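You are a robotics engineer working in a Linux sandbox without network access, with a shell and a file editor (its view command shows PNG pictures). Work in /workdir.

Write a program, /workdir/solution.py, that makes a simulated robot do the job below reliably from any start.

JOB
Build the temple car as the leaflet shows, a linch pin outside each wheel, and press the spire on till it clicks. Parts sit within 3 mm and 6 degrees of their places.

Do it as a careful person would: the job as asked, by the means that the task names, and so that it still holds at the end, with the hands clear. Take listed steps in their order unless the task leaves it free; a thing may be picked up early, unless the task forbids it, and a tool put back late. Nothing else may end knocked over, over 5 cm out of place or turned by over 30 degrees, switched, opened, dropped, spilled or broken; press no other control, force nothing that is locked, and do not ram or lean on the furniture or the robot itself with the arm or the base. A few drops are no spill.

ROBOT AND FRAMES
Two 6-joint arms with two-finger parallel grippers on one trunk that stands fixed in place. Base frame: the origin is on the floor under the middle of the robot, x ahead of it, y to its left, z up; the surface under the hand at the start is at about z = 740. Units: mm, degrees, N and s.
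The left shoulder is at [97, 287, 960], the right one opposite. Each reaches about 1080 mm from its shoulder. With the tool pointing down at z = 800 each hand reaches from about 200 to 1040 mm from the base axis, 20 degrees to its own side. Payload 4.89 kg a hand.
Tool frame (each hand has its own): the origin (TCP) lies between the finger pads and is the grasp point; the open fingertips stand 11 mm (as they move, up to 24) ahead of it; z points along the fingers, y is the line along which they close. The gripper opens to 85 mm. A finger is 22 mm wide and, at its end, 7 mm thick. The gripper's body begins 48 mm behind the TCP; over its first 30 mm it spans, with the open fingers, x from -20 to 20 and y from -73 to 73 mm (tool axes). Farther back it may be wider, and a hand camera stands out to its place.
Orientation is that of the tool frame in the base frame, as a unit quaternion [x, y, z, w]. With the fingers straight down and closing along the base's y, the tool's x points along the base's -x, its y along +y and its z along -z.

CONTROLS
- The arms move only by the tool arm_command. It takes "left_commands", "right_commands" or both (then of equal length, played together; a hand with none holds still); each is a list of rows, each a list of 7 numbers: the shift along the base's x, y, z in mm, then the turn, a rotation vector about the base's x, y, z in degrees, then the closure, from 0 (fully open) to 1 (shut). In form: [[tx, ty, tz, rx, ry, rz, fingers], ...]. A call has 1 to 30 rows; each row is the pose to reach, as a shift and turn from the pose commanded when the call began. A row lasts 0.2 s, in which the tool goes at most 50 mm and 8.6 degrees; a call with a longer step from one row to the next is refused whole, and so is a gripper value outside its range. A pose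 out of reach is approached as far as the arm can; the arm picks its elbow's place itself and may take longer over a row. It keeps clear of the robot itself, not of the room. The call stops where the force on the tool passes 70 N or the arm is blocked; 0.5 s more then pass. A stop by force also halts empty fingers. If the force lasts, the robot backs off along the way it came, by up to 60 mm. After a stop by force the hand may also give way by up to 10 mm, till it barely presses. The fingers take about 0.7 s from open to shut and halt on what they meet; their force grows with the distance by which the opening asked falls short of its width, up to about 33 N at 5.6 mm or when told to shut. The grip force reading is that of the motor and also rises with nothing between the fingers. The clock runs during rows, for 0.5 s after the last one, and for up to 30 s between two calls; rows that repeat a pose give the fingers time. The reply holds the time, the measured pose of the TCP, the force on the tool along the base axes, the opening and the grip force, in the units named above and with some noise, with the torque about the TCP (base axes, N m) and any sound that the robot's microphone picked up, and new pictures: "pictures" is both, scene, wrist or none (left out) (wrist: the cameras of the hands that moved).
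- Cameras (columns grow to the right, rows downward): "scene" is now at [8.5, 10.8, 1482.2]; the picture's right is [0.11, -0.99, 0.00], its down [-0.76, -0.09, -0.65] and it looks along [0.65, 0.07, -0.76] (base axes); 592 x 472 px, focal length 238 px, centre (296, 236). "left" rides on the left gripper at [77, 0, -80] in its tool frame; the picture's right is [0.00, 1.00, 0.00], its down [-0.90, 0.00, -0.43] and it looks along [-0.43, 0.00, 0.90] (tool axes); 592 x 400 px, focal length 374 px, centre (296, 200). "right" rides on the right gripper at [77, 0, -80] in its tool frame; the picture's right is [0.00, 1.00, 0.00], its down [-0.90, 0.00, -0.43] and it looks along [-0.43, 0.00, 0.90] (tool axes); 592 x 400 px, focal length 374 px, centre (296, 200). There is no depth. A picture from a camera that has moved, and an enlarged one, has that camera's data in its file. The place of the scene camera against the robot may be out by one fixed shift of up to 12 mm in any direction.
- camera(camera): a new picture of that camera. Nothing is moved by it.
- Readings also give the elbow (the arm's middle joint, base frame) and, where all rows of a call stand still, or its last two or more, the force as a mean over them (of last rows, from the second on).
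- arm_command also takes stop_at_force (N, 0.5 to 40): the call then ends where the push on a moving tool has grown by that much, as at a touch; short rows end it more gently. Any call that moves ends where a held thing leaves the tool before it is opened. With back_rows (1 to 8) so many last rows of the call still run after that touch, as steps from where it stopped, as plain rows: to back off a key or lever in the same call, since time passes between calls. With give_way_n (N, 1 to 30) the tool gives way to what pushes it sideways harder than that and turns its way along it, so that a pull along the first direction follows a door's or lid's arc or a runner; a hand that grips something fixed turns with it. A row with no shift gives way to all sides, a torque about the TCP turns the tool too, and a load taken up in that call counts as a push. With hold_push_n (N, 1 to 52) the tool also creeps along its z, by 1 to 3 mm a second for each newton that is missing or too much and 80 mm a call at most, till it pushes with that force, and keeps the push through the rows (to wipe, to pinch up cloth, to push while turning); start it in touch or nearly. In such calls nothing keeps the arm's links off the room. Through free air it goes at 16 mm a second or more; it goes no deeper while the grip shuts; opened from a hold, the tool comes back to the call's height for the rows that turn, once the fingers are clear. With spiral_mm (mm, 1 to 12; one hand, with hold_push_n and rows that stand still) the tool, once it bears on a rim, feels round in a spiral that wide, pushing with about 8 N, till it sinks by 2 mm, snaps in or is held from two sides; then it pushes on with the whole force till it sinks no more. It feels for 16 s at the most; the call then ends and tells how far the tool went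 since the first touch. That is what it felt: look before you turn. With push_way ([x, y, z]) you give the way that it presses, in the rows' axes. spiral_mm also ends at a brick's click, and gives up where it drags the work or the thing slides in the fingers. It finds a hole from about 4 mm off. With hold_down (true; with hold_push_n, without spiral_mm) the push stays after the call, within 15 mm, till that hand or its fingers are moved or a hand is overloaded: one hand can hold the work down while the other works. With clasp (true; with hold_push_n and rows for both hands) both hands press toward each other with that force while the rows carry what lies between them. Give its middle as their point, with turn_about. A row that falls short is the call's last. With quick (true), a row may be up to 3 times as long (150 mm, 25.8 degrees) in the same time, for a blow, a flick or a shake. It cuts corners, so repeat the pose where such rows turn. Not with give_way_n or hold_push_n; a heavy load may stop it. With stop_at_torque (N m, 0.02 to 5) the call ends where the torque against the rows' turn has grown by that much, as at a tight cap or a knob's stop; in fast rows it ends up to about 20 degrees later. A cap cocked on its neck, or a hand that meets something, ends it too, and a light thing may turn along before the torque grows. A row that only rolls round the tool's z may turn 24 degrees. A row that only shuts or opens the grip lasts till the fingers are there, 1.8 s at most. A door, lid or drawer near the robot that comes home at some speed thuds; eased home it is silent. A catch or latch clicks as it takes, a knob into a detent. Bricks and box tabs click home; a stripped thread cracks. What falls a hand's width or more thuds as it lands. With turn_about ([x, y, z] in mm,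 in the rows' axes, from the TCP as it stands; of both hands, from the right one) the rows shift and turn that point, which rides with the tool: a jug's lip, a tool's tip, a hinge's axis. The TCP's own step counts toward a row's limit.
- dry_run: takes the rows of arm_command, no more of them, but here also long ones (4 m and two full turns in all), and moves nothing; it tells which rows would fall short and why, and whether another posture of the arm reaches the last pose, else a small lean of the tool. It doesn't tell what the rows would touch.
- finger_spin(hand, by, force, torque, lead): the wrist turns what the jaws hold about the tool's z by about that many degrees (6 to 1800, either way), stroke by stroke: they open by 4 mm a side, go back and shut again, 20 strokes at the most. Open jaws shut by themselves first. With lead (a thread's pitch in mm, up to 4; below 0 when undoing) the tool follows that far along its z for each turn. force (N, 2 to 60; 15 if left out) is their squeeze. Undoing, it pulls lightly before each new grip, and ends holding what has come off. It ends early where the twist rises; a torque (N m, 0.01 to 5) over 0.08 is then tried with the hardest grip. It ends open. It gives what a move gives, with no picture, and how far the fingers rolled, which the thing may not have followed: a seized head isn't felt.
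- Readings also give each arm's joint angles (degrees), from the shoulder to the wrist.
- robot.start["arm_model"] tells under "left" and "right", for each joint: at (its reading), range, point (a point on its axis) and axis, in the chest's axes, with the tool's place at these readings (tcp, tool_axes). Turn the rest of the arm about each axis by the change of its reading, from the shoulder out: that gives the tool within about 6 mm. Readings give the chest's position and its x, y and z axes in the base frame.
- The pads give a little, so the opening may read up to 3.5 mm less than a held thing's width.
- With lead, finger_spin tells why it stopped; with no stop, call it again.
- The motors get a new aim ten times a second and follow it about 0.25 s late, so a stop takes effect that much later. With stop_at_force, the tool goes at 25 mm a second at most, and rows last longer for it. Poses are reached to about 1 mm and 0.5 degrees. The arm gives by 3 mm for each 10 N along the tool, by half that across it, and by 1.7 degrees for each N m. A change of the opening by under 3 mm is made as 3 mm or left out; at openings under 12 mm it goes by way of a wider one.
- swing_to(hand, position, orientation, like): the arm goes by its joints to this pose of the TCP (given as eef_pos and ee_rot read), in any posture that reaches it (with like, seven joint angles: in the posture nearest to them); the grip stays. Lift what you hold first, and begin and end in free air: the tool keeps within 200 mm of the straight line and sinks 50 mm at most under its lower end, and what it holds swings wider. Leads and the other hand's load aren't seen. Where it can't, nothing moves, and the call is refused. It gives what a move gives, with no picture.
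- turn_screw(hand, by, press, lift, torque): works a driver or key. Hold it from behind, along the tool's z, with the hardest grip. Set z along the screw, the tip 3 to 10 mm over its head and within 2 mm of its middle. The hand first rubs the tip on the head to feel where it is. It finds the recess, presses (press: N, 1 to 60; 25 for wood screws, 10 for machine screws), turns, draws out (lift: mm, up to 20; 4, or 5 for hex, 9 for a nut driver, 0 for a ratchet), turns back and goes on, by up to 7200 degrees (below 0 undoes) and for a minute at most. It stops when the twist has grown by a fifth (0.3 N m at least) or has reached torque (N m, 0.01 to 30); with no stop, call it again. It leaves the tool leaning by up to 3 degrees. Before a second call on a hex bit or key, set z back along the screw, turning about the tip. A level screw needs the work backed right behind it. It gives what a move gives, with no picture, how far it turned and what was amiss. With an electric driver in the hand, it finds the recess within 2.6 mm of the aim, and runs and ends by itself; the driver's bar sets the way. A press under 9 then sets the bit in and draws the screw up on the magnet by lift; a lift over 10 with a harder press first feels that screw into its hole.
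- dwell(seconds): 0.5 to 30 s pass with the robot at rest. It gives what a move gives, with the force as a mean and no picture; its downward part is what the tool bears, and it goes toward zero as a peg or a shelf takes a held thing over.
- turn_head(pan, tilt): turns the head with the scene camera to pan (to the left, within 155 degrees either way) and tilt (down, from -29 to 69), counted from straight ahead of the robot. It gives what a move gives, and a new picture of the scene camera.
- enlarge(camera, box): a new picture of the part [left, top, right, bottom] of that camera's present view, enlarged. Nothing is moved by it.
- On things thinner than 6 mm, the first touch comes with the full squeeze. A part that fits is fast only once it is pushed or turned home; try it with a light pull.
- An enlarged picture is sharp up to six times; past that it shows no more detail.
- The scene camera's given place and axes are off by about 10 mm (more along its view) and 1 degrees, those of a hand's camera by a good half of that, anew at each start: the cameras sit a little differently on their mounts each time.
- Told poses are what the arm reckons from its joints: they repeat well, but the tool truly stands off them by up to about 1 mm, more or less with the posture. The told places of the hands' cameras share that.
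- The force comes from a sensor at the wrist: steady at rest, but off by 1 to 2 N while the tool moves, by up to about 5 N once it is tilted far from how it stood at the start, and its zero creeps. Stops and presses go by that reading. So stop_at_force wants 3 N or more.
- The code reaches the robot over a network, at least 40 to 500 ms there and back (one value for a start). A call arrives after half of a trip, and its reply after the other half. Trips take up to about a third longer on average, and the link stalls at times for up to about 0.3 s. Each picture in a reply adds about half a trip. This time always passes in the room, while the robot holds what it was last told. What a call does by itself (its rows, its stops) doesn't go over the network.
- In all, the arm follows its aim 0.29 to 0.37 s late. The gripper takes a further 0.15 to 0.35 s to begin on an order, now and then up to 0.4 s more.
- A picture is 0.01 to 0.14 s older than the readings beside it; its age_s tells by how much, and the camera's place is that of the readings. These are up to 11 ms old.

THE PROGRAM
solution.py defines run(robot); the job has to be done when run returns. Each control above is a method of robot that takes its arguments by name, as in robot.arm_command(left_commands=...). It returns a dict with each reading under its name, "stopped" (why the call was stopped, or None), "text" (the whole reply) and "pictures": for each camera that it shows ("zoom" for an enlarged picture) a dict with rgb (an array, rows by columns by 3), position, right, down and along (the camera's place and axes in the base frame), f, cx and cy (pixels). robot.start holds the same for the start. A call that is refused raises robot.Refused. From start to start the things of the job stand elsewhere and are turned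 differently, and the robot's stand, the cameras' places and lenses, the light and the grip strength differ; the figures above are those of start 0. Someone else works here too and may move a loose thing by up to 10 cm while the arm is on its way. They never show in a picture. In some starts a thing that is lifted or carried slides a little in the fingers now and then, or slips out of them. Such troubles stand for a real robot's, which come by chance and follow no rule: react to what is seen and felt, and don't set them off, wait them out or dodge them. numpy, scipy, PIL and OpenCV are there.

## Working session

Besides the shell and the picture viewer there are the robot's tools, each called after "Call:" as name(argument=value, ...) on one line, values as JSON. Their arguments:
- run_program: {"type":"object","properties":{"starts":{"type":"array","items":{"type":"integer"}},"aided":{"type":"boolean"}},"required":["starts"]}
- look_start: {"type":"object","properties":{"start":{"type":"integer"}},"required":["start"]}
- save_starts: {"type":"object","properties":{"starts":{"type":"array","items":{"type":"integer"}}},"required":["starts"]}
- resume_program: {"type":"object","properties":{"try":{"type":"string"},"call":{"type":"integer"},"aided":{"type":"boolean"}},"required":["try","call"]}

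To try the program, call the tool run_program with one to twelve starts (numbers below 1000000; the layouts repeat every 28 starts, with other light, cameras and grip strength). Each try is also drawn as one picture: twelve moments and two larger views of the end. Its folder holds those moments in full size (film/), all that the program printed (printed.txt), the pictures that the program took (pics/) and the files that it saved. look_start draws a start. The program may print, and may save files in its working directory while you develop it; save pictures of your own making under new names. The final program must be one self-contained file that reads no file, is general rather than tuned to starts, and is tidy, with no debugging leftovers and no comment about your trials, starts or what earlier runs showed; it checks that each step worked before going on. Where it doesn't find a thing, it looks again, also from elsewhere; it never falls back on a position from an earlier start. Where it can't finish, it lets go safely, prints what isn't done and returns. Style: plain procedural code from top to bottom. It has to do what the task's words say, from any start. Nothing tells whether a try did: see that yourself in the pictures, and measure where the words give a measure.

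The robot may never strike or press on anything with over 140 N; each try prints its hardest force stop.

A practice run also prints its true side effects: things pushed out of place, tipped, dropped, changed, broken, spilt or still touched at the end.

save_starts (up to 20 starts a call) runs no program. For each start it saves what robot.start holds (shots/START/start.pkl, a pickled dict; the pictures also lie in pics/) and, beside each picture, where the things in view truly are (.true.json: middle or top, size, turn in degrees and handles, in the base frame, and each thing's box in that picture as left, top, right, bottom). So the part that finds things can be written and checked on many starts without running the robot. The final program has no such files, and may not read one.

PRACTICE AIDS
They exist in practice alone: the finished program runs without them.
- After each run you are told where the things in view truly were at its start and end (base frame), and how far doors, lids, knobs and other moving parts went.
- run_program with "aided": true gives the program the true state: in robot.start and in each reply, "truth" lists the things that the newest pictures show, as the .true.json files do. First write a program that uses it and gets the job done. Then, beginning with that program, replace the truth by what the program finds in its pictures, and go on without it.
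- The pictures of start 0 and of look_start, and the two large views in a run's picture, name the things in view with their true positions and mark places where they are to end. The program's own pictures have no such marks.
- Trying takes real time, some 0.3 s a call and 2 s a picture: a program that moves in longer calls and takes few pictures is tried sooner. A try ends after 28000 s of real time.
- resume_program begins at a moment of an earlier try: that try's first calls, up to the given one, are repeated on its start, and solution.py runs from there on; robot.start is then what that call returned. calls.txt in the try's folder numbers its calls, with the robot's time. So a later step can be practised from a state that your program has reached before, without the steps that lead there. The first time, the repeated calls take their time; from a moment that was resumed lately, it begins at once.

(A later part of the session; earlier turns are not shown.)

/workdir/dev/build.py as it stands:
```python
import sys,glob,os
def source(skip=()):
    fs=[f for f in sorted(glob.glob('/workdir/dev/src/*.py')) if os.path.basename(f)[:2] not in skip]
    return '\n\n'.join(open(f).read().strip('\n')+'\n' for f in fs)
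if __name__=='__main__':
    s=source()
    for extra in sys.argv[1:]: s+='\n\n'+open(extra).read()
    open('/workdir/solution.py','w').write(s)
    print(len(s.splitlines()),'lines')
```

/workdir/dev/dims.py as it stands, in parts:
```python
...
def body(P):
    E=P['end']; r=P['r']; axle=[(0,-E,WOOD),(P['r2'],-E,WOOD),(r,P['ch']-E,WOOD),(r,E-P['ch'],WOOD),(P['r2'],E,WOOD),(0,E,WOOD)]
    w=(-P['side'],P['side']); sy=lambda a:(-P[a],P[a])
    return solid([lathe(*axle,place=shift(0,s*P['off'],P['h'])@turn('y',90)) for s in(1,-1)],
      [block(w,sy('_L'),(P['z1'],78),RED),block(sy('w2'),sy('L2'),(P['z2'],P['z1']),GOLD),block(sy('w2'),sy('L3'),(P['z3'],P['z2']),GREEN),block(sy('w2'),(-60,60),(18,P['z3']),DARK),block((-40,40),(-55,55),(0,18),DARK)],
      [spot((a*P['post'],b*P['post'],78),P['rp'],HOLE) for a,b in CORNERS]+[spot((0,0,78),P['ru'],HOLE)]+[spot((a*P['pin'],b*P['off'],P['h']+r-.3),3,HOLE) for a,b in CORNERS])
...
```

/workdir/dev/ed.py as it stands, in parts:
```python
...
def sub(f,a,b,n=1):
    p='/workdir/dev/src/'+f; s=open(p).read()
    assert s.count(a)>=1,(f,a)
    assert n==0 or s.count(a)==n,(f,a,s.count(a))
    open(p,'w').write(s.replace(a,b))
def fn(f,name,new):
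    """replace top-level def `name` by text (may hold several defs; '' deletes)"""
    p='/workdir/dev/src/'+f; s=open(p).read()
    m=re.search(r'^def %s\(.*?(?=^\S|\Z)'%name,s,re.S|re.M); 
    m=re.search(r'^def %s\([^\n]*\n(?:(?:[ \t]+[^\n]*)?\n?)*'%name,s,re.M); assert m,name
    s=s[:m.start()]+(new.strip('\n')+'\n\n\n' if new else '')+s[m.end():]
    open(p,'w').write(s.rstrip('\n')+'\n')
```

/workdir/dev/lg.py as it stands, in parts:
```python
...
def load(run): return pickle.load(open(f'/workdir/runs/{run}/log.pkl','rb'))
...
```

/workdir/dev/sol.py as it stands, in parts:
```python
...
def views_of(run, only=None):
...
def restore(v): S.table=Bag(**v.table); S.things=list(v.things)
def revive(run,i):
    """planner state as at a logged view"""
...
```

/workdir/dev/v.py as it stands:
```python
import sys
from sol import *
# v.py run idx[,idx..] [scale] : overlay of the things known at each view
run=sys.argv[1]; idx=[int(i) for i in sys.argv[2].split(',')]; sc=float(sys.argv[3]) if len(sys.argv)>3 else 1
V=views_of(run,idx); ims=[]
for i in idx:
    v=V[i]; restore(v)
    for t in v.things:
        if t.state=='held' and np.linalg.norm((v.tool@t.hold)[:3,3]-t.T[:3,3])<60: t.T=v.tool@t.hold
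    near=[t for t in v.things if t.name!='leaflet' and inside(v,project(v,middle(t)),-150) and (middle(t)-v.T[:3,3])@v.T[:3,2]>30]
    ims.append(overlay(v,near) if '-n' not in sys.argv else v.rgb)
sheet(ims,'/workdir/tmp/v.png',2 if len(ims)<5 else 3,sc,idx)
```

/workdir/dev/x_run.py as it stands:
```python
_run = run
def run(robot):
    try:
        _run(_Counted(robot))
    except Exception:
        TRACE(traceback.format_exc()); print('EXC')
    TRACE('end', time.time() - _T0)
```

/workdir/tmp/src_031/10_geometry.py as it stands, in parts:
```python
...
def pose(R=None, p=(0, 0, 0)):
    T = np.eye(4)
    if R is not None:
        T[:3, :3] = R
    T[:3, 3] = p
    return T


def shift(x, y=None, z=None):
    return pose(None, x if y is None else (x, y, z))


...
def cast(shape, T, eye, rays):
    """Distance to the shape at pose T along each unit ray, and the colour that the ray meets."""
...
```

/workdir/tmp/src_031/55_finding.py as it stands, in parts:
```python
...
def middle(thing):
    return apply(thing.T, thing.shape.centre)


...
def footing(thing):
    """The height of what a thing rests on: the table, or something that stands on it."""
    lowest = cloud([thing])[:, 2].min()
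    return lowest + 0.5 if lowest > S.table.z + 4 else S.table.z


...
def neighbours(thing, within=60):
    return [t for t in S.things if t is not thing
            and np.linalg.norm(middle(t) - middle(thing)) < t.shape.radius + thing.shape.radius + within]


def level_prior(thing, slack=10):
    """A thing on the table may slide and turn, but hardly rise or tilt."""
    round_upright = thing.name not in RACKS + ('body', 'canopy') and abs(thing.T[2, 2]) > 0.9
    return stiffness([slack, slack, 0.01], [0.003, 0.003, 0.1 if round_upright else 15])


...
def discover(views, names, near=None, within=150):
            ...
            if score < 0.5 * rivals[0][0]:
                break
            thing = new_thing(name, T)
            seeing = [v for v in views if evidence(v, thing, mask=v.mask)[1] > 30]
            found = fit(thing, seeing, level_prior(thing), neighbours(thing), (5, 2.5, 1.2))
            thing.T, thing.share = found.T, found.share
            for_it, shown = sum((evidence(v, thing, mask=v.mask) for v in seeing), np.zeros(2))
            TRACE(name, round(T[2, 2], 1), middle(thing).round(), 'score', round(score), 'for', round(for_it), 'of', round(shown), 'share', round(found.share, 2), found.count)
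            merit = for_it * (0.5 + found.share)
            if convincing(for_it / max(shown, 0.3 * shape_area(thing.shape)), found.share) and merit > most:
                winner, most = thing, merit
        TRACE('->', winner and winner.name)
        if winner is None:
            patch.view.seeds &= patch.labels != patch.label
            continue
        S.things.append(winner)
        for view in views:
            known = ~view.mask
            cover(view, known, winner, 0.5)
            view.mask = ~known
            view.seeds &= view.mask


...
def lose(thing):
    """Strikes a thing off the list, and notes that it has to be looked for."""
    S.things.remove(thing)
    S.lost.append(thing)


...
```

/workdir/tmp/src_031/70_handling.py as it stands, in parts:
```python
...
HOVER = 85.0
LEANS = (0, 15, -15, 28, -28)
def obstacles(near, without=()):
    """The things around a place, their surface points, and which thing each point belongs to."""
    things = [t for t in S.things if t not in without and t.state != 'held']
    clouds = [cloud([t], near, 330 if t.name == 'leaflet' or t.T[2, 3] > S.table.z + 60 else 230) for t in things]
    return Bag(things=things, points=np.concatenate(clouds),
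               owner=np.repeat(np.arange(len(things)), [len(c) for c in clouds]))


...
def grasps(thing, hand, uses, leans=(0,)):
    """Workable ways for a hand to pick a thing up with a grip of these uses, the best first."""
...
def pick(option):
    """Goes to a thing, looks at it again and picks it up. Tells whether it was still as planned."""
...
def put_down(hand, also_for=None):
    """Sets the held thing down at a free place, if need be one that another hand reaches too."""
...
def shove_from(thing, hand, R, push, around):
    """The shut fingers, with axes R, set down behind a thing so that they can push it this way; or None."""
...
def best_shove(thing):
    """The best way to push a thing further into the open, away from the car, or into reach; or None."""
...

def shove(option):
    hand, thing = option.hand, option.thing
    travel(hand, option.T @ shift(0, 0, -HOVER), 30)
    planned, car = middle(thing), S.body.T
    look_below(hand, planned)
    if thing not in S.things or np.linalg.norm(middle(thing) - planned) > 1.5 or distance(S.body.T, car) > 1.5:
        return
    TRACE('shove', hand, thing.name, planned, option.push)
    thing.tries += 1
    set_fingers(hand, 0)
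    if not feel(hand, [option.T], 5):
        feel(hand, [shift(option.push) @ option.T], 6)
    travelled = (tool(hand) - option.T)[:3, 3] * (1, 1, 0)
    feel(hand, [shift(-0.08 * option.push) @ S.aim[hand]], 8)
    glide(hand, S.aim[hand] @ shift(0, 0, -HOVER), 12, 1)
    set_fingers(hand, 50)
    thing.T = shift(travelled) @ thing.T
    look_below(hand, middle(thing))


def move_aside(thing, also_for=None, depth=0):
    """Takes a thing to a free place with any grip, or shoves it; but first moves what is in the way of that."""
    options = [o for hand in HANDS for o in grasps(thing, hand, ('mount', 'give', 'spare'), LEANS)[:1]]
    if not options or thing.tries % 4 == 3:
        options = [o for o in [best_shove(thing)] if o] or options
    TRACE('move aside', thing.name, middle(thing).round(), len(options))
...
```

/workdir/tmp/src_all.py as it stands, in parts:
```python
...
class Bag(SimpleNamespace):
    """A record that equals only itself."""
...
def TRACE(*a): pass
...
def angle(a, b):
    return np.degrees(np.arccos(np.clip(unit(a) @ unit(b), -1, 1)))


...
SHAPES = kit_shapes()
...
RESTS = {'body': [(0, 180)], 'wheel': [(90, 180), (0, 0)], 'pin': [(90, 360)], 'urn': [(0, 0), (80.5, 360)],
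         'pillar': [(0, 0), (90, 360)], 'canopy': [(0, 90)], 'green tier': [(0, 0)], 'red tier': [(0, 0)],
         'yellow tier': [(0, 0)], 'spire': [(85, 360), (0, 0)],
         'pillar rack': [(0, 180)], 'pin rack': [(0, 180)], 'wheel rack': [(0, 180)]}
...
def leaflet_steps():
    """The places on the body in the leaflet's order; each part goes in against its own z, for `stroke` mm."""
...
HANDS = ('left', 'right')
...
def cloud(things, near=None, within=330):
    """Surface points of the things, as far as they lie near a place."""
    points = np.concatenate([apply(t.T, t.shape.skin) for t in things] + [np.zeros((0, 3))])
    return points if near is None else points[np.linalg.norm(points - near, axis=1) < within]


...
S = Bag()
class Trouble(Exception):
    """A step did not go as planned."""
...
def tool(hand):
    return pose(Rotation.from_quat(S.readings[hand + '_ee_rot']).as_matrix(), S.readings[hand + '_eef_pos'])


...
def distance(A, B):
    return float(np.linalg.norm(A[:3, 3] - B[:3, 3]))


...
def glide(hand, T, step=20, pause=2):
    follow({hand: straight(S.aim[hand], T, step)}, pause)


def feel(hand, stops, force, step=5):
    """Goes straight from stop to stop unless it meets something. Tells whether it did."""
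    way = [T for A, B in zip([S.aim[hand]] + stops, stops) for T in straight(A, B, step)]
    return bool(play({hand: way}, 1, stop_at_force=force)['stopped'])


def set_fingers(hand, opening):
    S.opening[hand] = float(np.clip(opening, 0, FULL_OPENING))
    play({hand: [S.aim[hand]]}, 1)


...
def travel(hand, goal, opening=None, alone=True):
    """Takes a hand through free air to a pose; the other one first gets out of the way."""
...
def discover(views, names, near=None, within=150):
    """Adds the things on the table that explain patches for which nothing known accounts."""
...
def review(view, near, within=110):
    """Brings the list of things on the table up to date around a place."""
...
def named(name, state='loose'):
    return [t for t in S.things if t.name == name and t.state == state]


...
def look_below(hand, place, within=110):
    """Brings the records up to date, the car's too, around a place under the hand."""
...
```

```bash
cd /workdir/dev; grep -n "spire" ../runs/031_start145/log.txt | cut -c1-150 | head -30; echo; W=150 ./lf.sh 031_start143 600 770 | tail -22; cat src/75_site.py
```

```text
75: 100.4 c47 v22 spire 0.1 [ 710. -233.  753.] score 994 for 1278 of 2200 share 0.4 131
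77: 100.4 c47 v22 spire 1.0 [ 712. -223.  763.] score 925 for 1355 of 1935 share 0.57 67
97: 100.4 c47 v22 spire 0.1 [601. -47. 753.] score 754 for 1084 of 2148 share 0.34 149
99: 100.4 c47 v22 spire 1.0 [603. -42. 763.] score 664 for 1179 of 1557 share 0.41 63
103: 100.4 c47 v22 spire 0.1 [ 709. -233.  753.] score 942 for 1327 of 1812 share 0.42 134
104: 100.4 c47 v22 spire 1.0 [ 712. -222.  763.] score 897 for 1190 of 1791 share 0.55 62
107: 100.4 c47 v22 -> spire
162:  spire [ 712. -222.  763.] tilt 0 0.55 
192: 176.8 c74 v30 confirm spire [ 706.6 -222.7  762.8] moved [-5.  -0.8 -0. ] agree 0.64 share 0.28 58
194: 176.8 c74 v30 spire 0.1 [ 715. -213.  753.] score 193 for 195 of 228 share 0.77 65
195: 176.8 c74 v30 -> spire
421: 760.4 c334 v114 confirm spire [ 710.4 -221.3  762.8] moved [ 3.8  1.5 -0. ] agree 0.64 share 0.77 39
511: 963.0 c427 v149 == step spire
512: 963.0 c427 v149 move aside spire [ 715. -213.  753.] 2
515: 973.9 c429 v150 confirm spire [ 715.2 -226.9  762.8] moved [ 4.8 -5.7 -0. ] agree 0.78 share 0.62 8
516: 973.9 c429 v150 confirm spire [ 715.6 -212.4  752.8] moved [ 0.3  0.1 -0. ] agree 0.87 share 0.84 82
526: 973.9 c429 v150 == step spire
527: 973.9 c429 v150 move aside spire [ 716. -212.  753.] 2
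528: 973.9 c429 v150 move aside spire [ 715. -227.  763.] 2
529: 973.9 c429 v150 move aside spire [ 716. -212.  753.] 2
530: 973.9 c429 v150 move aside spire [ 715. -227.  763.] 2
531: 973.9 c429 v150 TROUBLE the spire cannot be got at where it lies 
535: 993.0 c431 v151 == step spire
537: 993.0 c431 v151 == step spire
538: 993.0 c431 v151 move aside spire [ 716. -212.  753.] 2
539: 993.0 c431 v151 move aside spire [ 715. -227.  763.] 2
540: 993.0 c431 v151 move aside spire [ 716. -212.  753.] 2
541: 993.0 c431 v151 move aside spire [ 715. -227.  763.] 2
542: 993.0 c431 v151 TROUBLE the spire cannot be got at where it lies 
546:1010.5 c433 v152 == step spire

 632.3 c234 v81 move aside pin [ 677. -158. 746.] 2
 644.4 c237 v82 pick left pin [ 676.9 -156.8 745.9] spare gap 12.21 open 46 yaw 178.85 slant 0.0
 654.4 c241 v83 load left left pin share 0.93 73 moved [-0.21 0.07 0.91] [0. 0. 0.07] w 34.6
 654.4 c241 v83 put down pin [ 669.86 -211.23 746. ]
 658.7 c243 v84 load left left pin share 0.95 73 moved [-0.14 0.02 0.21] [-0.03 0. -0.15] w 34.6
 674.5 c250 v86 pick left pin [ 686.4 -219.1 745.9] give gap 37.11 open 15.8 yaw 150.27 slant 0.0
 684.1 c254 v87 meeting left [735. 53. 815.] [-0. 0.71 -0.71] [-1. 0. 0.]
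 704.3 c263 v90 load right right pin share 0.96 53 moved [-0.47 -0.08 -0.92] [ 0.16 -0.04 0. ] w 11.6
 718.0 c267 v91 mount right pin 5 gap 2.84 yaw -0.95
 727.9 c270 v92 insert pin (0, 0) out 0.22 at [-0.22 0.4 ] F [ 0.4 0.2 -0.3]
 732.2 c273 v93 seated pin 5 share 0.76 n 34 score 1.35 at [-0.33 0.59 -1.63] tilt 1.4
 732.2 c273 v93 move aside spire [732. 256. 753.] 1
 732.2 c273 v93 move aside urn [724. 245. 766.] 2
 732.2 c273 v93 move aside spire [732. 256. 753.] 1
 732.2 c273 v93 move aside urn [724. 245. 766.] 2
 732.2 c273 v93 TROUBLE the urn cannot be got at where it lies 
 764.9 c275 v94 site (array([0., 0., 0.]), 0.0, np.float64(0.0), False, [])
 764.9 c275 v94 move aside spire [732. 256. 753.] 1
 764.9 c275 v94 move aside urn [724. 245. 766.] 2
 764.9 c275 v94 move aside spire [732. 256. 753.] 1
 764.9 c275 v94 move aside urn [724. 245. 766.] 2
 764.9 c275 v94 TROUBLE the urn cannot be got at where it lies 
# ---------------------------------------------------------------- room for the work around the body

# Half length, half width and lower height of the room, in the body's axes, that the hands need.
WORK_ROOM = [(121, 70, 0), (121, 99, 18), (130, 128, 72), (215, 72, 112)]
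HEIGHTS = (0, 14, 18, 22, 39, 72, 112)


def room_points(half_x, half_y):
    return np.stack(np.meshgrid(np.linspace(-half_x, half_x, int(half_x / 3.5)),
                                np.linspace(-half_y, half_y, int(half_y / 3.5)), [0]), -1).reshape(-1, 3)


def site_points():
    """Where nothing may be put down: around the body, and on its way to the site."""
    site = S.body.T if S.site is None else S.site
    return thinned(np.concatenate([apply(between(S.body.T, site, share), room_points(125, 115))
                                   for share in np.linspace(0, 1, 8)]), 10)


def occupancy(things, height, cell=3.0):
    """A map of the table with one bit for each thing, set where it stands higher than this."""
    bits = np.zeros((int(1800 / cell), int(2400 / cell)), np.int64)

    def cells(points):
        return ((points[:, :2] + (0, 1200)) / cell).astype(int)

    for k, thing in enumerate(things):
        points = cloud([thing])
        taken = cells(points[points[:, 2] > S.table.z + height])
        for step in np.argwhere(np.ones((3, 3))) - 1:
            bits[tuple((taken + step).T)] |= 1 << k
    return lambda points: int(np.bitwise_or.reduce(bits[tuple(cells(points).T)]))


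def out_of_reach(T):
    """For the body at this pose: how many places still to be served one hand cannot reach, and how many none can."""
    groups = [[T @ wheel.seat @ shift(0, 0, out) @ inverse(nominal_hold('wheel')) for out in (-10, wheel.stroke + 30)]
              for wheel, pin in zip(S.slots[:4], S.slots[4:]) if not (wheel.part and pin.part)]
    groups = [[shift(P[:3, 3]) @ downward(heading(P[:3, 0])) for P in group] for group in groups]
    groups += [[shift(apply(T, (x, 0, z))) @ downward(180)] for x, z in ((POST, 200), (-POST, 200), (0, 360))]
    able = np.array([[all(reaches(hand, P, 3) for P in group) for hand in HANDS] for group in groups])
    return (~able.all(1)).sum(), (~able.any(1)).sum()


def car_grips():
    """Where the car can be taken hold of, in the body's axes: by an axle, or by a wheel that has its pin."""
    grips = []
    for ((a, b), wheel, pin), yaw in product(zip(CORNERS, S.slots, S.slots[4:]), (0, 180)):
        if wheel.part and pin.part:
            places = [(shift(a * 63, 0, 0) @ turn('y', a * lean), 57.5, wheel.part) for lean in (0, 20)]
        else:
            places = [(shift(a * (83 if wheel.part else 72), 0, 0), 14, S.body)]
        for P, width, part in places:
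            frame = shift(0, b * AXLE_OFFSET, AXLE_HEIGHT) @ P @ downward(yaw) @ shift(0, 0, 8 - fingertip(width))
            grips.append(Bag(frame=frame, width=width, opening=opening_for(width, 13), part=part))
    return grips


def car_grasps(site):
    """Ways to take hold of the car and slide it to the site, the best first."""
    found, pull = [], site[:3, 3] - S.body.T[:3, 3]
    way = [(B, obstacles(B[:3, 3], car_parts())) for B in straight(S.body.T, site, 25)]
    for held, hand in product(car_grips(), HANDS):
        T, blocks = S.body.T @ held.frame, hand_blocks(held.width, held.opening)
        nearby = obstacles(T[:3, 3], [held.part])
        option = assess(hand, [T, T @ shift(0, 0, -HOVER)], swept(blocks, -HOVER * Z), nearby, 2)
        steps = [assess(hand, [B @ held.frame, T], blocks, around, 4) for B, around in way] if option else [None]
        if all(steps):
            option.in_way = list(dict.fromkeys(option.in_way + [t for step in steps for t in step.in_way]))
            leading = (T[:3, 3] - S.body.T[:3, 3]) @ pull / (85 * np.linalg.norm(pull) + 1)
            option.cost += 10 * len(option.in_way) - leading
            option.grip = held
            if not any(t.stuck for t in option.in_way):
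                found.append(option)
    return sorted(found, key=lambda option: option.cost)


def possible_sites():
    """Poses for the body on the table, each with what it costs to get there; the cheapest first."""
    sites = [(0, S.body.T)] + ([] if S.site is None else [(-5, S.site)])
    sites += [(1.5 + np.hypot(x, y) / 150 + abs(yaw) / 30, shift(x, y, 0) @ S.body.T @ turn('z', yaw))
              for x in range(-260, 101, 20) for y in range(-200, 201, 20) for yaw in (0, 12, -12, 24, -24)]
    outline = [(AXLE_END * a, AXLE_OFFSET * b, 0) for a, b in CORNERS] + [(SIDE * a, 81 * b, 0) for a, b in CORNERS]
    sites = [(cost + 4 * sum(not on_table(apply(T, outline), margin).all() for margin in (25, 50)), T)
             for cost, T in sites if on_table(apply(T, outline), 5).all()]
    return sorted(sites, key=lambda site: site[0])


def choose_site(briefly):
    """Where the body is best built up, or briefly stands clear of stuck parts, with the things in the way; or None."""
    things = [t for t in S.things if t.state in ('loose', 'fixed')][:60]
    stuck = sum(1 << k for k, t in enumerate(things) if t.stuck)
    fixed = sum(1 << k for k, t in enumerate(things) if t.state == 'fixed') | stuck
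    maps = {z: occupancy(things, z) for z in HEIGHTS}
    car = apply(inverse(S.body.T), cloud(car_parts()))
    levels = np.digitize(car[:, 2] - 3, HEIGHTS[1:])
    own = [(thinned(car[levels == k] * (1, 1, 0), 4), maps[HEIGHTS[k]]) for k in np.unique(levels)]
    work = [(room_points(x, y), maps[z]) for x, y, z in ([(105, 110, 0)] if briefly else WORK_ROOM)]

    def met(T, rooms):
        bits = 0
        for points, lookup in rooms:
            bits |= lookup(apply(T, points))
        return bits

    def hopeless(bits, cost):
        return bits & fixed or best and cost + bin(bits).count('1') >= best.cost

    best = None
    for cost, T in possible_sites():
        if hopeless(0, cost):
            break
        bits = met(T, work) & (stuck if briefly else -1)
        if hopeless(bits, cost):
            continue
        one_handed, none = (0, 0) if briefly else out_of_reach(T)
        cost += 1.2 * one_handed + 50 * none
        if hopeless(bits, cost):
            continue
        for B in straight(S.body.T, T, 8)[1:]:
            bits |= met(B, own)
        if hopeless(bits, cost):
            continue
        stay = distance(T, S.body.T) < 6 and turned(T, S.body.T) < 3
        for grasp in [None] if stay else car_grasps(T)[:1]:
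            in_way = [t for k, t in enumerate(things) if bits >> k & 1 or grasp and t in grasp.in_way]
            if not hopeless(0, cost + len(in_way)):
                best = Bag(T=T, cost=cost + len(in_way), in_way=in_way, grasp=grasp, brief=briefly)
    return best


def slide_body(option, site):
    """Takes hold of the car and slides it over the table to the site."""
    hand, held = option.hand, option.grip
    sight_body(hand)
    T = S.body.T @ held.frame
    if distance(T, option.T) > 8:
        return
    travel(hand, T @ shift(0, 0, -HOVER), held.opening)
    review(look(hand), T[:3, 3])
    if not [o for o in car_grasps(site) if o.hand == hand and distance(o.T, T) < 1 and not o.in_way]:
        return
    if feel(hand, [T], 5) and distance(tool(hand), T) > 2:
        raise Trouble('the fingers met something on the way to the car')
    set_fingers(hand, 0)
    gripped = abs(width_of(hand) + 1 - held.width) < 3.5
    stopped = gripped and feel(hand, [site @ held.frame], 15)
    place_body(levelled(tool(hand) @ inverse(held.frame)))
    set_fingers(hand, held.opening - 2)
    glide(hand, S.aim[hand] @ shift(0, 0, -HOVER), 15, 0)
    S.inspected.discard('pin')
    sight_body(hand)
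    TRACE('slid', gripped, stopped, S.body.T[:3, 3] - site[:3, 3], turned(S.body.T, site))
    if stopped or not gripped:
        raise Trouble('the car did not slide to its site')


def prepare_site():
    """Clears the room around the car, sliding it where racks, leaflet, reach or a stuck part leave too little."""
    for _ in range(16):
        site = choose_site(False) or any(t.stuck for t in S.things) and choose_site(True)
        if not site and not S.slots[0].part and not any(t.stuck for t in S.things):
            raise Trouble('there is no room on the table to build the car')
        TRACE('site', site and (site.T[:3, 3] - S.body.T[:3, 3], turned(site.T, S.body.T), site.cost, site.brief, [t.name for t in site.in_way]))
        S.site = site.T if site and (site.in_way or site.grasp) else None
        if S.site is None:
            for thing in S.things:
                thing.stuck = False
            if not site or not site.brief:
                return
        elif site.in_way:
            move_aside(min(site.in_way, key=lambda t: (t.tries, -middle(t)[2])))
        else:
            slide_body(site.grasp, site.T)
            if distance(S.body.T, site.T) < 20:
                S.site = None
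    raise Trouble('the room around the body could not be cleared')
```

```bash
cd /workdir/dev; export OMP_NUM_THREADS=1; sed -n 400,412p ../runs/031_start143/log.txt | cut -c1-200; sed -n 283,291p ../runs/031_start143/calls.txt | cut -c1-260; python3 v.py 031_start143 97,98,109,110 1; cat > /tmp/a.py <<'EOF'
from sol import *
vs = views_of('031_start143',[97,98,99,109,110,111,114])
for i,v in enumerate(vs):
    if v: print(i, v.hand, v.tool[:3,3].round(), round(angle(v.tool[:3,2],-Z)), [(t['name'],t['centre'],t['tilt'],t['yaw']) for t in v.truth if 'urn' in t['name'] or 'spire' in t['name']])
EOF
python3 - < /tmp/a.py
```

```text
 829.1 c279 v96 move aside urn [724. 245. 766.] 1
 870.9 c283 v97 confirm pin rack [749.5 254.7 750.5] moved [-1.6 -1.  -0. ] agree 0.88 share 0.65 99
 870.9 c283 v97 confirm urn [724.4 245.5 765.5] moved [0.3 0.6 0. ] agree 0.87 share 0.94 84
 870.9 c283 v97 shove left urn [724.11 244.87 765.5 ] [-30.41  30.41   0.  ]
 887.4 c290 v98 confirm pin rack [749.2 256.5 750.5] moved [-0.2  1.9 -0. ] agree 0.8 share 0.68 69
 887.4 c290 v98 confirm red tier [706.8 361.2 752. ] moved [-0.3  0.4  0. ] agree 0.96 share 1.0 102
 887.4 c290 v98 confirm wheel rack [633.  252.6 744. ] moved [-4.5  3.6 -0. ] agree 0.88 share 0.6 25
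 887.4 c290 v98 confirm spire [729.4 258.  753. ] moved [-2.9  2.5  0. ] agree 0.91 share 0.53 108
 887.4 c290 v98 confirm urn [693.6 276.7 765.5] moved [0. 0. 0.] agree -0.65 share 0.0 90
 887.4 c290 v98 == step urn
 891.0 c292 v99 confirm pin rack [749.5 256.1 750.5] moved [ 0.3 -0.4 -0. ] agree 0.81 share 0.6 107
 891.0 c292 v99 confirm pillar rack [560.4 330.1 746. ] moved [-0.1  0.2 -0. ] agree 1.0 share 1.0 59
 891.0 c292 v99 confirm red tier [707.1 360.8 752. ] moved [ 0.3 -0.4 -0. ] agree 0.95 share 0.95 228
283 871.2 s camera
284 873.5 s arm_command
285 878.1 s arm_command
286 881.0 s arm_command
287 882.4 s arm_command
288 885.2 s arm_command
289 887.4 s arm_command
290 887.8 s camera
291 891.0 s arm_command
97 left [740. 177. 846.] 25 [('little brass urn', [724.0, 245.0, 766.0], 1, 48.0)]
98 left [711. 207. 846.] 25 [('little brass urn', [724.0, 245.0, 766.0], 1, 48.0)]
99 left [693. 276. 957.] 10 [('little brass urn', [724.0, 245.0, 766.0], 1, 48.0)]
109 right [686. 251. 846.] 25 [('little brass urn', [724.0, 245.0, 766.0], 1, 48.0), ('brass spire', [529.0, -389.0, 752.0], 85, -152.0)]
110 right [688. 246. 846.] 25 [('little brass urn', [724.0, 245.0, 766.0], 1, 48.0), ('brass spire', [529.0, -389.0, 752.0], 85, -152.0)]
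111 right [686. 250. 846.] 25 [('little brass urn', [724.0, 245.0, 766.0], 1, 48.0), ('brass spire', [529.0, -389.0, 752.0], 85, -152.0)]
114 right [686. 210. 847.] 25 [('little brass urn', [726.0, 210.0, 765.0], 0, 46.0), ('brass spire', [529.0, -389.0, 752.0], 85, -152.0)]
```

View /workdir/tmp/v.png

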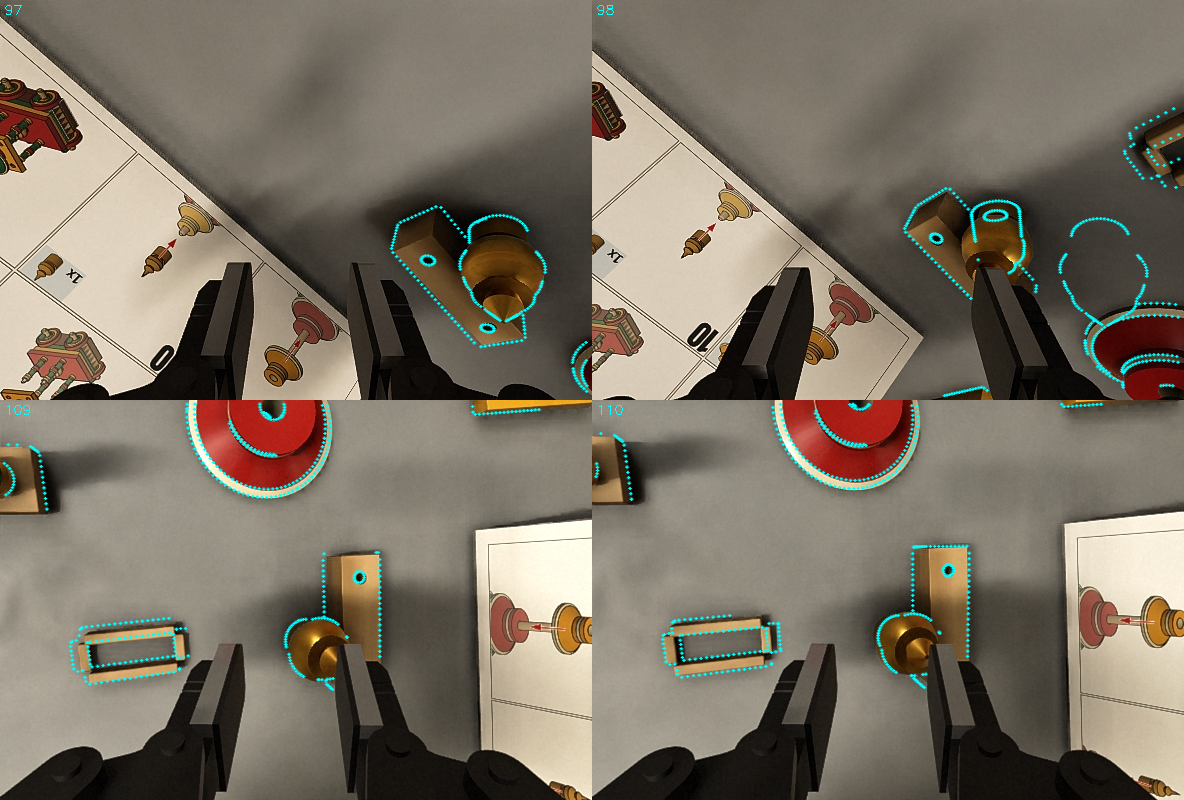

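```bash
cd /workdir/dev; export OMP_NUM_THREADS=1; grep -n -A28 "^def cast(" src/10_geometry.py; grep -n -A8 "^def thinned\|^def cloud" src/*.py; cat > /tmp/a.py <<'EOF'
from ed import *
sub('55_finding.py', '''def level_prior(''', '''def buried(thing, host):
    """The share of a thing's surface that lies inside another thing."""
    points, within = cloud([thing])[::5], True
    for eye in middle(host) + 1e4 * np.array([Z, -Z]):
        far = np.linalg.norm(points - eye, axis=1)
        within = within & (cast(host.shape, host.T, eye, (points - eye) / far[:, None])[0] < far - 1)
    return within.mean()


def clashes(thing):
    """The loose things that take up the same room as this one, so that they cannot both be there."""
    return [t for t in neighbours(thing, 0)
            if t.state == thing.state == 'loose' and max(buried(thing, t), buried(t, thing)) > 0.1]


def level_prior(''')
sub('55_finding.py', '''            merit = for_it * (0.5 + found.share)
''', '''            merit = for_it * (0.5 + found.share) * all(t.share < found.share for t in clashes(thing))
''')
sub('55_finding.py', '''        S.things.append(winner)
''', '''        for thing in clashes(winner):
            lose(thing)
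        S.things.append(winner)
''')
fn('70_handling.py', 'shove', '''
def shove(option):
    """Looks at a thing again and pushes it over the table with the shut fingers."""
    hand, thing = option.hand, option.thing
    travel(hand, option.T @ shift(0, 0, -HOVER), 30)
    planned, car = middle(thing), S.body.T
    look_below(hand, planned)
    if thing not in S.things or np.linalg.norm(middle(thing) - planned) > 5 or distance(S.body.T, car) > 1.5:
        return
    hover = option.T
    option = shove_from(thing, hand, pose(hover[:3, :3]), option.push, obstacles(middle(thing), [thing]))
    if not option or option.in_way or distance(option.T, hover) > 15:
        return
    TRACE('shove', hand, thing.name, planned, option.push)
    thing.tries += 1
    set_fingers(hand, 0)
    if not feel(hand, [option.T @ shift(0, 0, -55), option.T], 5):
        feel(hand, [shift(option.push) @ option.T], 6)
    travelled = (tool(hand) - option.T)[:3, 3] * (1, 1, 0)
    feel(hand, [shift(-0.08 * option.push) @ S.aim[hand]], 8)
    glide(hand, S.aim[hand] @ shift(0, 0, -HOVER), 12, 1)
    set_fingers(hand, 50)
    thing.T = shift(travelled) @ thing.T
    look_below(hand, middle(thing))
''')
fn('70_handling.py', 'move_aside', '''
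def move_aside(thing, also_for=None, waiting=()):
    """Takes a thing to a free place with any grip, or shoves it; but first moves what is in the way of that."""
    options = [o for hand in HANDS for o in grasps(thing, hand, ('mount', 'give', 'spare'), LEANS)[:1]]
    if all(set(o.in_way) & set(waiting) for o in options) or thing.tries % 4 == 3:
        options = [o for o in [best_shove(thing)] if o] or options
    TRACE('move aside', thing.name, middle(thing).round(), len(options))
    if not options or len(waiting) > 2 or thing.tries % 6 == 5:
        thing.tries, thing.stuck, S.ready = thing.tries + 1, footing(thing) == S.table.z, False
        raise Trouble('the %s cannot be got at where it lies' % thing.name)
    option = min(options, key=lambda o: o.cost - 6 * (o.hand == also_for) + 20 * bool(set(o.in_way) & set(waiting)))
    if option.in_way:
        move_aside(min(option.in_way, key=lambda t: t.tries), None, (*waiting, thing))
    elif hasattr(option, 'push'):
        shove(option)
    elif pick(option):
        put_down(option.hand, also_for)
''')
EOF
python3 - < /tmp/a.py; grep -n "class Bag" -A6 src/*.py; grep -n "move_aside(" src/*.py
cat > /tmp/a.py <<'EOF'
from sol import *
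import glob,os,time
from itertools import combinations
runs = sorted(os.path.basename(p) for p in glob.glob('/workdir/runs/0[23][0-9]_start*') if os.path.basename(p)[:3] in ('028','030','031'))
for run in runs:
    f=open(f'/workdir/runs/{run}/views.pkl','rb'); seen=set(); i=-1
    while True:
        try: d=pickle.load(f); i+=1
        except Exception: break
        ts=[Bag(shape=SHAPES[t['name']],**t) for t in d['things'] if t['state']=='loose']
        for a,b in combinations(ts,2):
            key=(a.name,b.name,tuple((middle(a)/8).round()),tuple((middle(b)/8).round()))
            if key in seen or np.linalg.norm(middle(a)-middle(b))>a.shape.radius+b.shape.radius: continue
            seen.add(key); x=max(buried(a,b),buried(b,a))
            if x>0.0: print(run,i,a.name,middle(a).round(),b.name,middle(b).round(),round(x,2))
EOF
time python3 - < /tmp/a.py
```

```text
202:def cast(shape, T, eye, rays):
203-    """Distance to the shape at pose T along each unit ray, and the colour that the ray meets."""
204-    eye, rays = apply(inverse(T), eye), rays @ T[:3, :3]
205-    depth, colour = np.full(len(rays), np.inf), np.full(len(rays), PLAIN)
206-    to_centre = shape.centre - eye
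207-    along = rays @ to_centre
208-    near = np.flatnonzero((to_centre @ to_centre - along ** 2 < shape.radius ** 2) & (along > -shape.radius))
209-    if not len(near):
210-        return depth, colour
211-    hits = [cast_lathe(body, eye, rays[near]) for body in shape.lathes]
212-    if len(shape.blocks):
213-        hits.append(cast_blocks(shape.blocks, eye, rays[near]))
214-    for t, c in hits:
215-        first = (t < depth[near]) & (t > 0)
216-        depth[near[first]], colour[near[first]] = t[first], c[first]
217-    met = np.flatnonzero(np.isfinite(depth))
218-    p = eye + depth[met, None] * rays[met]
219-    for x, y, z, radius, c in shape.spots:
220-        colour[met[(np.hypot(p[:, 0] - x, p[:, 1] - y) < radius) & (np.abs(p[:, 2] - z) < 0.9)]] = c
221-    return depth, colour
222-
223-
224-def cast_all(things, eye, rays):
225-    depth, colour = np.full(len(rays), np.inf), np.full(len(rays), PLAIN)
226-    for thing in things:
227-        t, c = cast(thing.shape, thing.T, eye, rays)
228-        first = t < depth
229-        depth[first], colour[first] = t[first], c[first]
230-    return depth, colour
src/40_arms.py:131:def cloud(things, near=None, within=330):
src/40_arms.py-132-    """Surface points of the things, as far as they lie near a place."""
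src/40_arms.py-133-    points = np.concatenate([apply(t.T, t.shape.skin) for t in things] + [np.zeros((0, 3))])
src/40_arms.py-134-    return points if near is None else points[np.linalg.norm(points - near, axis=1) < within]
src/40_arms.py-135-
src/40_arms.py-136-
src/40_arms.py-137-def hand_cloud(hand, T, width):
src/40_arms.py-138-    """Points on a hand and its wrist, as an obstacle for the other one."""
src/40_arms.py-139-    points = apply(T, skin_points(Bag(lathes=[], blocks=hand_blocks(width)), 4))
--
src/40_arms.py:147:def thinned(points, cell=7.0):
src/40_arms.py-148-    keys = np.floor(points / cell).astype(np.int64) @ np.array([1, 1 << 12, 1 << 24])
src/40_arms.py-149-    return points[np.unique(keys, return_index=True)[1]]
src/00_head.py:18:class Bag(SimpleNamespace):
src/00_head.py-19-    """A record that equals only itself."""
src/00_head.py-20-    __eq__ = object.__eq__
src/00_head.py-21-    __ne__ = object.__ne__
src/00_head.py-22-    __hash__ = object.__hash__
src/00_head.py-23-
src/70_handling.py:374:def move_aside(thing, also_for=None, waiting=()):
src/70_handling.py:385:        move_aside(min(option.in_way, key=lambda t: t.tries), None, (*waiting, thing))
src/75_site.py:172:            move_aside(min(site.in_way, key=lambda t: (t.tries, -middle(t)[2])))
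src/80_mounting.py:68:        return move_aside(thing, mounters[0] if direct else other(mounters[0]))
src/80_mounting.py:72:        return move_aside(in_way[0])
030_start117 60 urn [834. -80. 756.] wheel [824. -82. 769.] 0.3
031_start143 42 spire [732. 256. 753.] urn [724. 245. 766.] 0.55
031_start145 29 spire [ 712. -222.  763.] pin [ 718. -210.  746.] 0.23
031_start145 31 spire [ 707. -223.  763.] spire [ 715. -213.  753.] 0.35
031_start145 115 spire [ 710. -221.  763.] spire [ 715. -213.  753.] 0.38
real	0m5.200s
user	0m4.471s
sys	0m0.677s
```

```bash
cd /workdir/dev; export OMP_NUM_THREADS=1; cat > /tmp/a.py <<'EOF'
from sol import *
import sol
for run,idx in (('031_start145',range(15,23)),('031_start143',range(15,23))):
    vs=views_of(run,list(idx)+[23]); v=vs[23]; restore(v); S.slots=leaflet_steps(); S.lost=[]
    S.things=[t for t in S.things if t.name in('leaflet','body')]; S.body=named('body','base')[0]
    views=[vs[i] for i in idx]
    print([v.hand for v in views])
    discover(views,[n for n in RESTS if n!='body'])
    print(run,[(t.name,tuple(middle(t).round()),round(t.share,2)) for t in S.things if t.name in('spire','urn','pin')],len(S.things),'lost',[t.name for t in S.lost])
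for run,i in (('031_start145',30),('031_start143',41),('031_start143',40)):
    v=revive(run,i)
    for t in S.things: t.share=0.6
    near=np.array([715,-213,750]) if '145' in run else np.array([724,245,750])
    review(v,near)
    print(run,i,[(t.name,tuple(middle(t).round()),round(t.share,2)) for t in S.things if t.name in('spire','urn')],'lost',[t.name for t in S.lost])
EOF
time python3 - < /tmp/a.py 2>&1 | sed -e 's/np.float64//g'; grep -n -E "v4[0-2] .*(spire|urn)" ../runs/031_start143/log.txt | cut -c1-160
```

```text
['left', 'right', 'left', 'right', 'left', 'right', 'left', 'right']
031_start145 [('urn', ((599.0), (-42.0), (765.0)), 0.66), ('spire', ((712.0), (-222.0), (763.0)), 0.55), ('pin', ((814.0), (227.0), (746.0)), 0.98), ('pin', ((919.0), (-391.0), (746.0)), 0.97), ('pin', ((666.0), (-385.0), (746.0)), 0.99), ('pin', ((713.0), (284.0), (746.0)), 0.93)] 28 lost []
['left', 'right', 'left', 'right', 'left', 'right', 'left', 'right']
031_start143 [('spire', ((732.0), (256.0), (753.0)), 0.3), ('spire', ((529.0), (-389.0), (753.0)), 0.84), ('pin', ((635.0), (-92.0), (746.0)), 0.99), ('pin', ((677.0), (-157.0), (746.0)), 0.99), ('pin', ((540.0), (143.0), (746.0)), 0.96), ('pin', ((730.0), (-45.0), (746.0)), 0.98)] 28 lost []
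031_start145 30 [('urn', ((926.0), (-180.0), (765.0)), 0.6), ('spire', ((715.0), (-213.0), (753.0)), 0.77)] lost ['pin', 'spire']
031_start143 41 [('spire', ((529.0), (-389.0), (753.0)), 0.6), ('urn', ((724.0), (245.0), (766.0)), 1.0)] lost ['spire']
031_start143 40 [('spire', ((732.0), (256.0), (753.0)), 0.6), ('spire', ((529.0), (-389.0), (753.0)), 0.6)] lost []
239: 287.2 c107 v41 confirm spire [721.6 252.9 753. ] moved [-10.7  -2.6   0. ] agree 0.69 share 0.25 133
240: 287.2 c107 v41 spire 0.1 [724. 252. 753.] score 265 for 191 of 209 share 0.38 81
241: 287.2 c107 v41 urn 1.0 [724. 245. 766.] score 226 for 251 of 282 share 1.0 38
242: 287.2 c107 v41 spire 1.0 [717. 243. 763.] score 210 for 206 of 232 share 0.57 30
243: 287.2 c107 v41 -> urn
real	0m39.382s
user	0m38.228s
sys	0m1.315s
```

```bash
cd /workdir/dev; export OMP_NUM_THREADS=1; python3 final.py /workdir/tmp/final_try.py | grep -v shadows; python3 fake.py 018_start34,031_start143,031_start122 0.1 2 2>&1 | tail -8; python3 build.py x_trace.py x_run.py; rm -rf ../tmp/src_032; cp -r src ../tmp/src_032
```

```text
unused local find_leaflet score
unused local seek_car score
UNDEFINED lathe place
attributes never read set()
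2808 lines
018_start34 2  261s robot 87 calls 14s cpu | move aside:wheel; DROP:wheel 90 ; TROUBLE:the held thing left the tool; slid:True; DROP:wheel 90 ; TROUBLE:the held thing left the tool; move aside:wheel; DROP:wheel 90 ; TROUBLE:the held thing left the tool; TROUBLE:no wheel is to be seen on the table*7; Not done: wheel not mounted; wheel not mounted; wheel not mounted; pin not mounted; pin no
031_start143 2  268s robot 89 calls 14s cpu | slid:True; DROP:wheel 90 ; TROUBLE:the held thing left the tool; DROP:wheel 0 ; TROUBLE:the held thing left the tool; DROP:wheel 90 ; TROUBLE:the held thing left the tool; TROUBLE:no wheel is to be seen on the table*7; Not done: wheel not mounted; wheel not mounted; wheel not mounted; pin not mounted; pin no
031_start122 2  355s robot 109 calls 20s cpu | move aside:urn; DROP:urn 80.5 ; TROUBLE:the held thing left the tool; TROUBLE:no urn is to be seen on the table; DROP:wheel 0 ; TROUBLE:the held thing left the tool; DROP:wheel 0 deck; TROUBLE:the held thing left the tool; DROP:wheel 0 deck; TROUBLE:the held thing left the tool; TROUBLE:no wheel is to be seen on the table*6; Not done: wheel not mounted; wheel not mounted; wheel not mounted; pin not mounted; pin no
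2876 lines
```

```bash
cd /workdir/dev; cat fake.py | cut -c1-220
```

```text
"""planner-only run: python3 fake.py RUN [drops] [seed] [m]  (map = things after the first survey of that run; m mirrors it)"""
import sys,time,traceback,os,pickle,build
G={}; exec(compile(build.source(),'/workdir/tmp/src_all.py','exec'),G); open('/workdir/tmp/src_all.py','w').write(build.source())
globals().update({k:v for k,v in G.items() if not k.startswith('__')})
np.set_printoptions(precision=1,suppress=True,linewidth=200)
def getmap(run):
    p=f'/workdir/tmp/{run}.map2'
    if not os.path.exists(p):
        f=open(f'/workdir/runs/{run}/views.pkl','rb'); was=False
        while True:
            d=pickle.load(f); s='survey' in d['caller']
            if was and not s: break
            was=was or s
        pickle.dump((d['table'],[(t['name'],t['T'],t['state']) for t in d['things']]),open(p,'wb'))
    return pickle.load(open(p,'rb'))
class Fake:
    class Refused(Exception): pass
    def __init__(s,drops,rng):
        s.T={h:rest_pose(h) for h in HANDS}; s.w={h:85.2 for h in HANDS}; s.block={h:0 for h in HANDS}; s.t=0; s.calls=0; s.rng=rng; s.drops=drops; s.hidden=[]; s.heard=''
        pic=dict(rgb=np.zeros((400,592,3),np.uint8),position=[0,0,0],right=X,down=Y,along=Z,f=374,cx=296,cy=200)
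        s.start=dict(s.read(),pictures={h:pic for h in HANDS})
    def read(s):
        r={'clock':s.t,'stopped':None}
        for h in HANDS: r.update({h+'_eef_pos':s.T[h][:3,3].copy(),h+'_ee_rot':Rotation.from_matrix(s.T[h][:3,:3]).as_quat(),h+'_grip_width':s.w[h],h+'_ft_force':[0,0,0]})
        return r
    def arm_command(s,**k):
        s.calls+=1; stop=None
        for h in HANDS:
            rows=k.get(h+'_commands')
            if not rows: continue
            assert len(rows)<=30; T0=s.T[h]; prev=T0; s.t+=0.2*len(rows)+0.7
            for r in rows:
                T=rotation(np.radians(r[3:6]))@pose(T0[:3,:3]); T[:3,3]=T0[:3,3]+r[:3]
                if distance(T,prev)>50 or turned(T,prev)>8.6: raise s.Refused('step %.0f %.1f'%(distance(T,prev),turned(T,prev)))
                if not reaches(h,T,-6): G['TRACE']('UNREACHABLE',h,T[:3,3])
                if 'stop_at_force' in k: s.t+=max(0,distance(T,prev)/25-0.2)
                prev=T; t=S.held[h]
                if t and t is not S.held[other(h)] and distance(T,T0)>20 and s.rng.random()<s.drops:
                    t.T=T@t.hold; s.drop(t); s.block[h]=0; stop='the held thing left the tool'; break
            s.T[h]=prev; want=85.2*(1-rows[-1][6])
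            if want>s.block[h]: s.block[h]=0
            s.w[h]=max(want,s.block[h])
        r=s.read(); r['stopped']=stop
        if 'hold_push_n' in k: r['heard']='snap'
        if sys._getframe(3).f_code.co_name=='press_spire' and 'stop_at_force' in k: r['stopped']='touch'
        return r
    def drop(s,t):
        rests=RESTS[t.name]+[u for u in UPSETS.get(t.name,[]) if 'tier' not in t.name]
        for k in range(999):
            tilt=rests[s.rng.integers(len(rests))][0]; p=middle(t)+s.rng.normal(size=3)*(15+k)
            deck=(np.abs(apply(inverse(S.body.T),p)[:2])<(35,70)).all() and t.name!='canopy'
            n=G['new_thing'](t.name,resting(t.name,tilt,s.rng.uniform(0,360),p,S.table.z+DECK*deck))
            rest=[o for o in S.things+s.hidden if o is not t and o.state!='held' and not(deck and o is S.body)]
            pts=cloud([n]); pts=np.r_[pts,pts-4*Z]
            if on_table(p,40) and cKDTree(cloud(rest)).query(pts)[0].min()>2.5 and (deck or np.abs(apply(inverse(S.body.T),cloud([n]))[:,:2]/(47,63)).max(1).min()>1): break
        G['TRACE']('DROP',t.name,tilt,middle(n),'deck'*int(deck)); s.hidden.append(n)
def simulate(run,drops=0,seed=0,mirror=False):
    tb,th=getmap(run); S.table=Bag(**tb); R=Fake(drops,np.random.default_rng(seed)); log=open(f'/workdir/tmp/fake_{run}_{seed}.log','w'); notes=[]
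    def TR(*a):
        print('%6.0f'%R.t,*a,file=log,flush=True)
        if a[0] in ('TROUBLE','DROP','shove','move aside','UNREACHABLE','slid'): notes.append(a[0]+':'+str(a[1] if a[0]!='shove' else a[2])[:50]+(' %s %s'%(a[2],a[4]) if a[0]=='DROP' else ''))
    M=MIRROR if mirror else np.eye(4); b0=G0['begin']
    def begin(robot):
        b0(robot); S.table=Bag(**tb); S.table.T=M@S.table.T@M
        for n,T,st in th: t=G['new_thing'](n,M@T@M); t.state=st; S.things.append(t)
        S.body=named('body','base')[0]; S.calibrated={h:True for h in HANDS}; S.surveys=1
    def reveal(*a,**k): S.things+=R.hidden; R.hidden.clear()
    def locate(views,slot):
        if slot.part not in S.things: return False
        slot.seen=True; slot.part.T=seat_of(slot); slot.part.seat=inverse(S.body.T)@slot.part.T; return True
    def set_fingers(hand,o):
        f=sys._getframe(1)
        if o==0 or (f.f_code.co_name=='close_on' and o<f.f_locals['width']-1): R.block[hand]={'close_on':f.f_locals.get('width',0)-1,'slide_body':getattr(f.f_locals.get('held'),'width',0)-1}.get(f.f_code.co_name,0)
        G0['set_fingers'](hand,o)
    def shove(o):
        G0['shove'](o); t=o.thing
        if t.name=='pin' and t.T[2,2]<-0.9: t.T=resting('pin',90,heading(-o.push),middle(t),S.table.z)
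    def dump(tag,*a):
        k=len(os.listdir('/workdir/tmp/dumps')); d={k:v for k,v in vars(S).items() if k!='robot'}
        import copy; G['Bag'].__module__='__main__'
        pickle.dump((d,a),open(f'/workdir/tmp/dumps/{k}.pkl','wb')); TR('dump',tag,k)
    def route(hand,goal):
        try: return G0['route'](hand,goal)
        except Trouble: dump('route',hand,goal); raise
    def move_aside(thing,*a):
        try: return G0['move_aside'](thing,*a)
        except Trouble as e:
            if 'got at' in str(e) and thing.tries==1: dump('aside',thing)
            raise
    G.update(route=route,move_aside=move_aside,TRACE=TR,begin=begin,look=lambda *a:Bag(T=np.eye(4)),review=reveal,survey=reveal,follow_up=reveal,car_is_off=lambda v:False,discover=reveal,locate=locate,refit_car=lambda *v
             check_load=lambda h,e=None:require_hold(h) or True,sight_body=lambda h:view_of(h,middle(S.body),300),print=lambda *a:a[0].startswith('Setback') or notes.append(' '.join(map(str,a))[:90]))
    t0=time.time()
    try: G['run'](R)
    except Exception: traceback.print_exc()
    import itertools
    print(run,seed,'m'*mirror,'%.0fs robot %d calls %.0fs cpu |'%(R.t,R.calls,time.time()-t0),'; '.join(k+('*%d'%n if n>1 else '') for k,g in itertools.groupby(notes) for n in [len(list(g))])[-900:],flush=True)
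G0=dict(G)
if __name__=='__main__':
    a=sys.argv
    for run in a[1].split(','): simulate(run,float(a[2]) if len(a)>2 else 0,int(a[3]) if len(a)>3 else 0,len(a)>4)
```

```bash
cd /workdir/dev; export OMP_NUM_THREADS=1; sed -i "s/'deck'\*int(deck)); s.hidden.append(n)/'deck'*int(deck)); n.share=0.9; s.hidden.append(n)/" fake.py; python3 fake.py 018_start34,031_start143,031_start122 0.004 2 2>&1 | tail -8
```

```text
018_start34 2  872s robot 316 calls 83s cpu | move aside:wheel; slid:True; DROP:wheel 0 ; move aside:wheel; move aside:pin*2; shove:pin; move aside:pin; DROP:urn 80.5 deck; move aside:urn; DROP:red tier 0 ; TROUBLE:the held thing left the tool; DROP:yellow tier 0 deck; move aside:spire; The temple car is built and its spire has clicked.
031_start143 2  600s robot 212 calls 69s cpu | slid:True; DROP:wheel 90 ; TROUBLE:the held thing left the tool; move aside:pin*3; TROUBLE:no urn is to be seen on the table*9; Not done: urn not mounted; pillar not mounted; pillar not mounted; pillar not mounted; pil
031_start122 2  835s robot 299 calls 186s cpu | move aside:urn; DROP:wheel 0 ; move aside:pin; move aside:wheel; TROUBLE:the wheel cannot be got at where it lies; slid:True; move aside:wheel; slid:True; DROP:pillar 0 deck; TROUBLE:the held thing left the tool; move aside:spire; DROP:spire 0 ; TROUBLE:the held thing left the tool; The temple car is built and its spire has clicked.
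```

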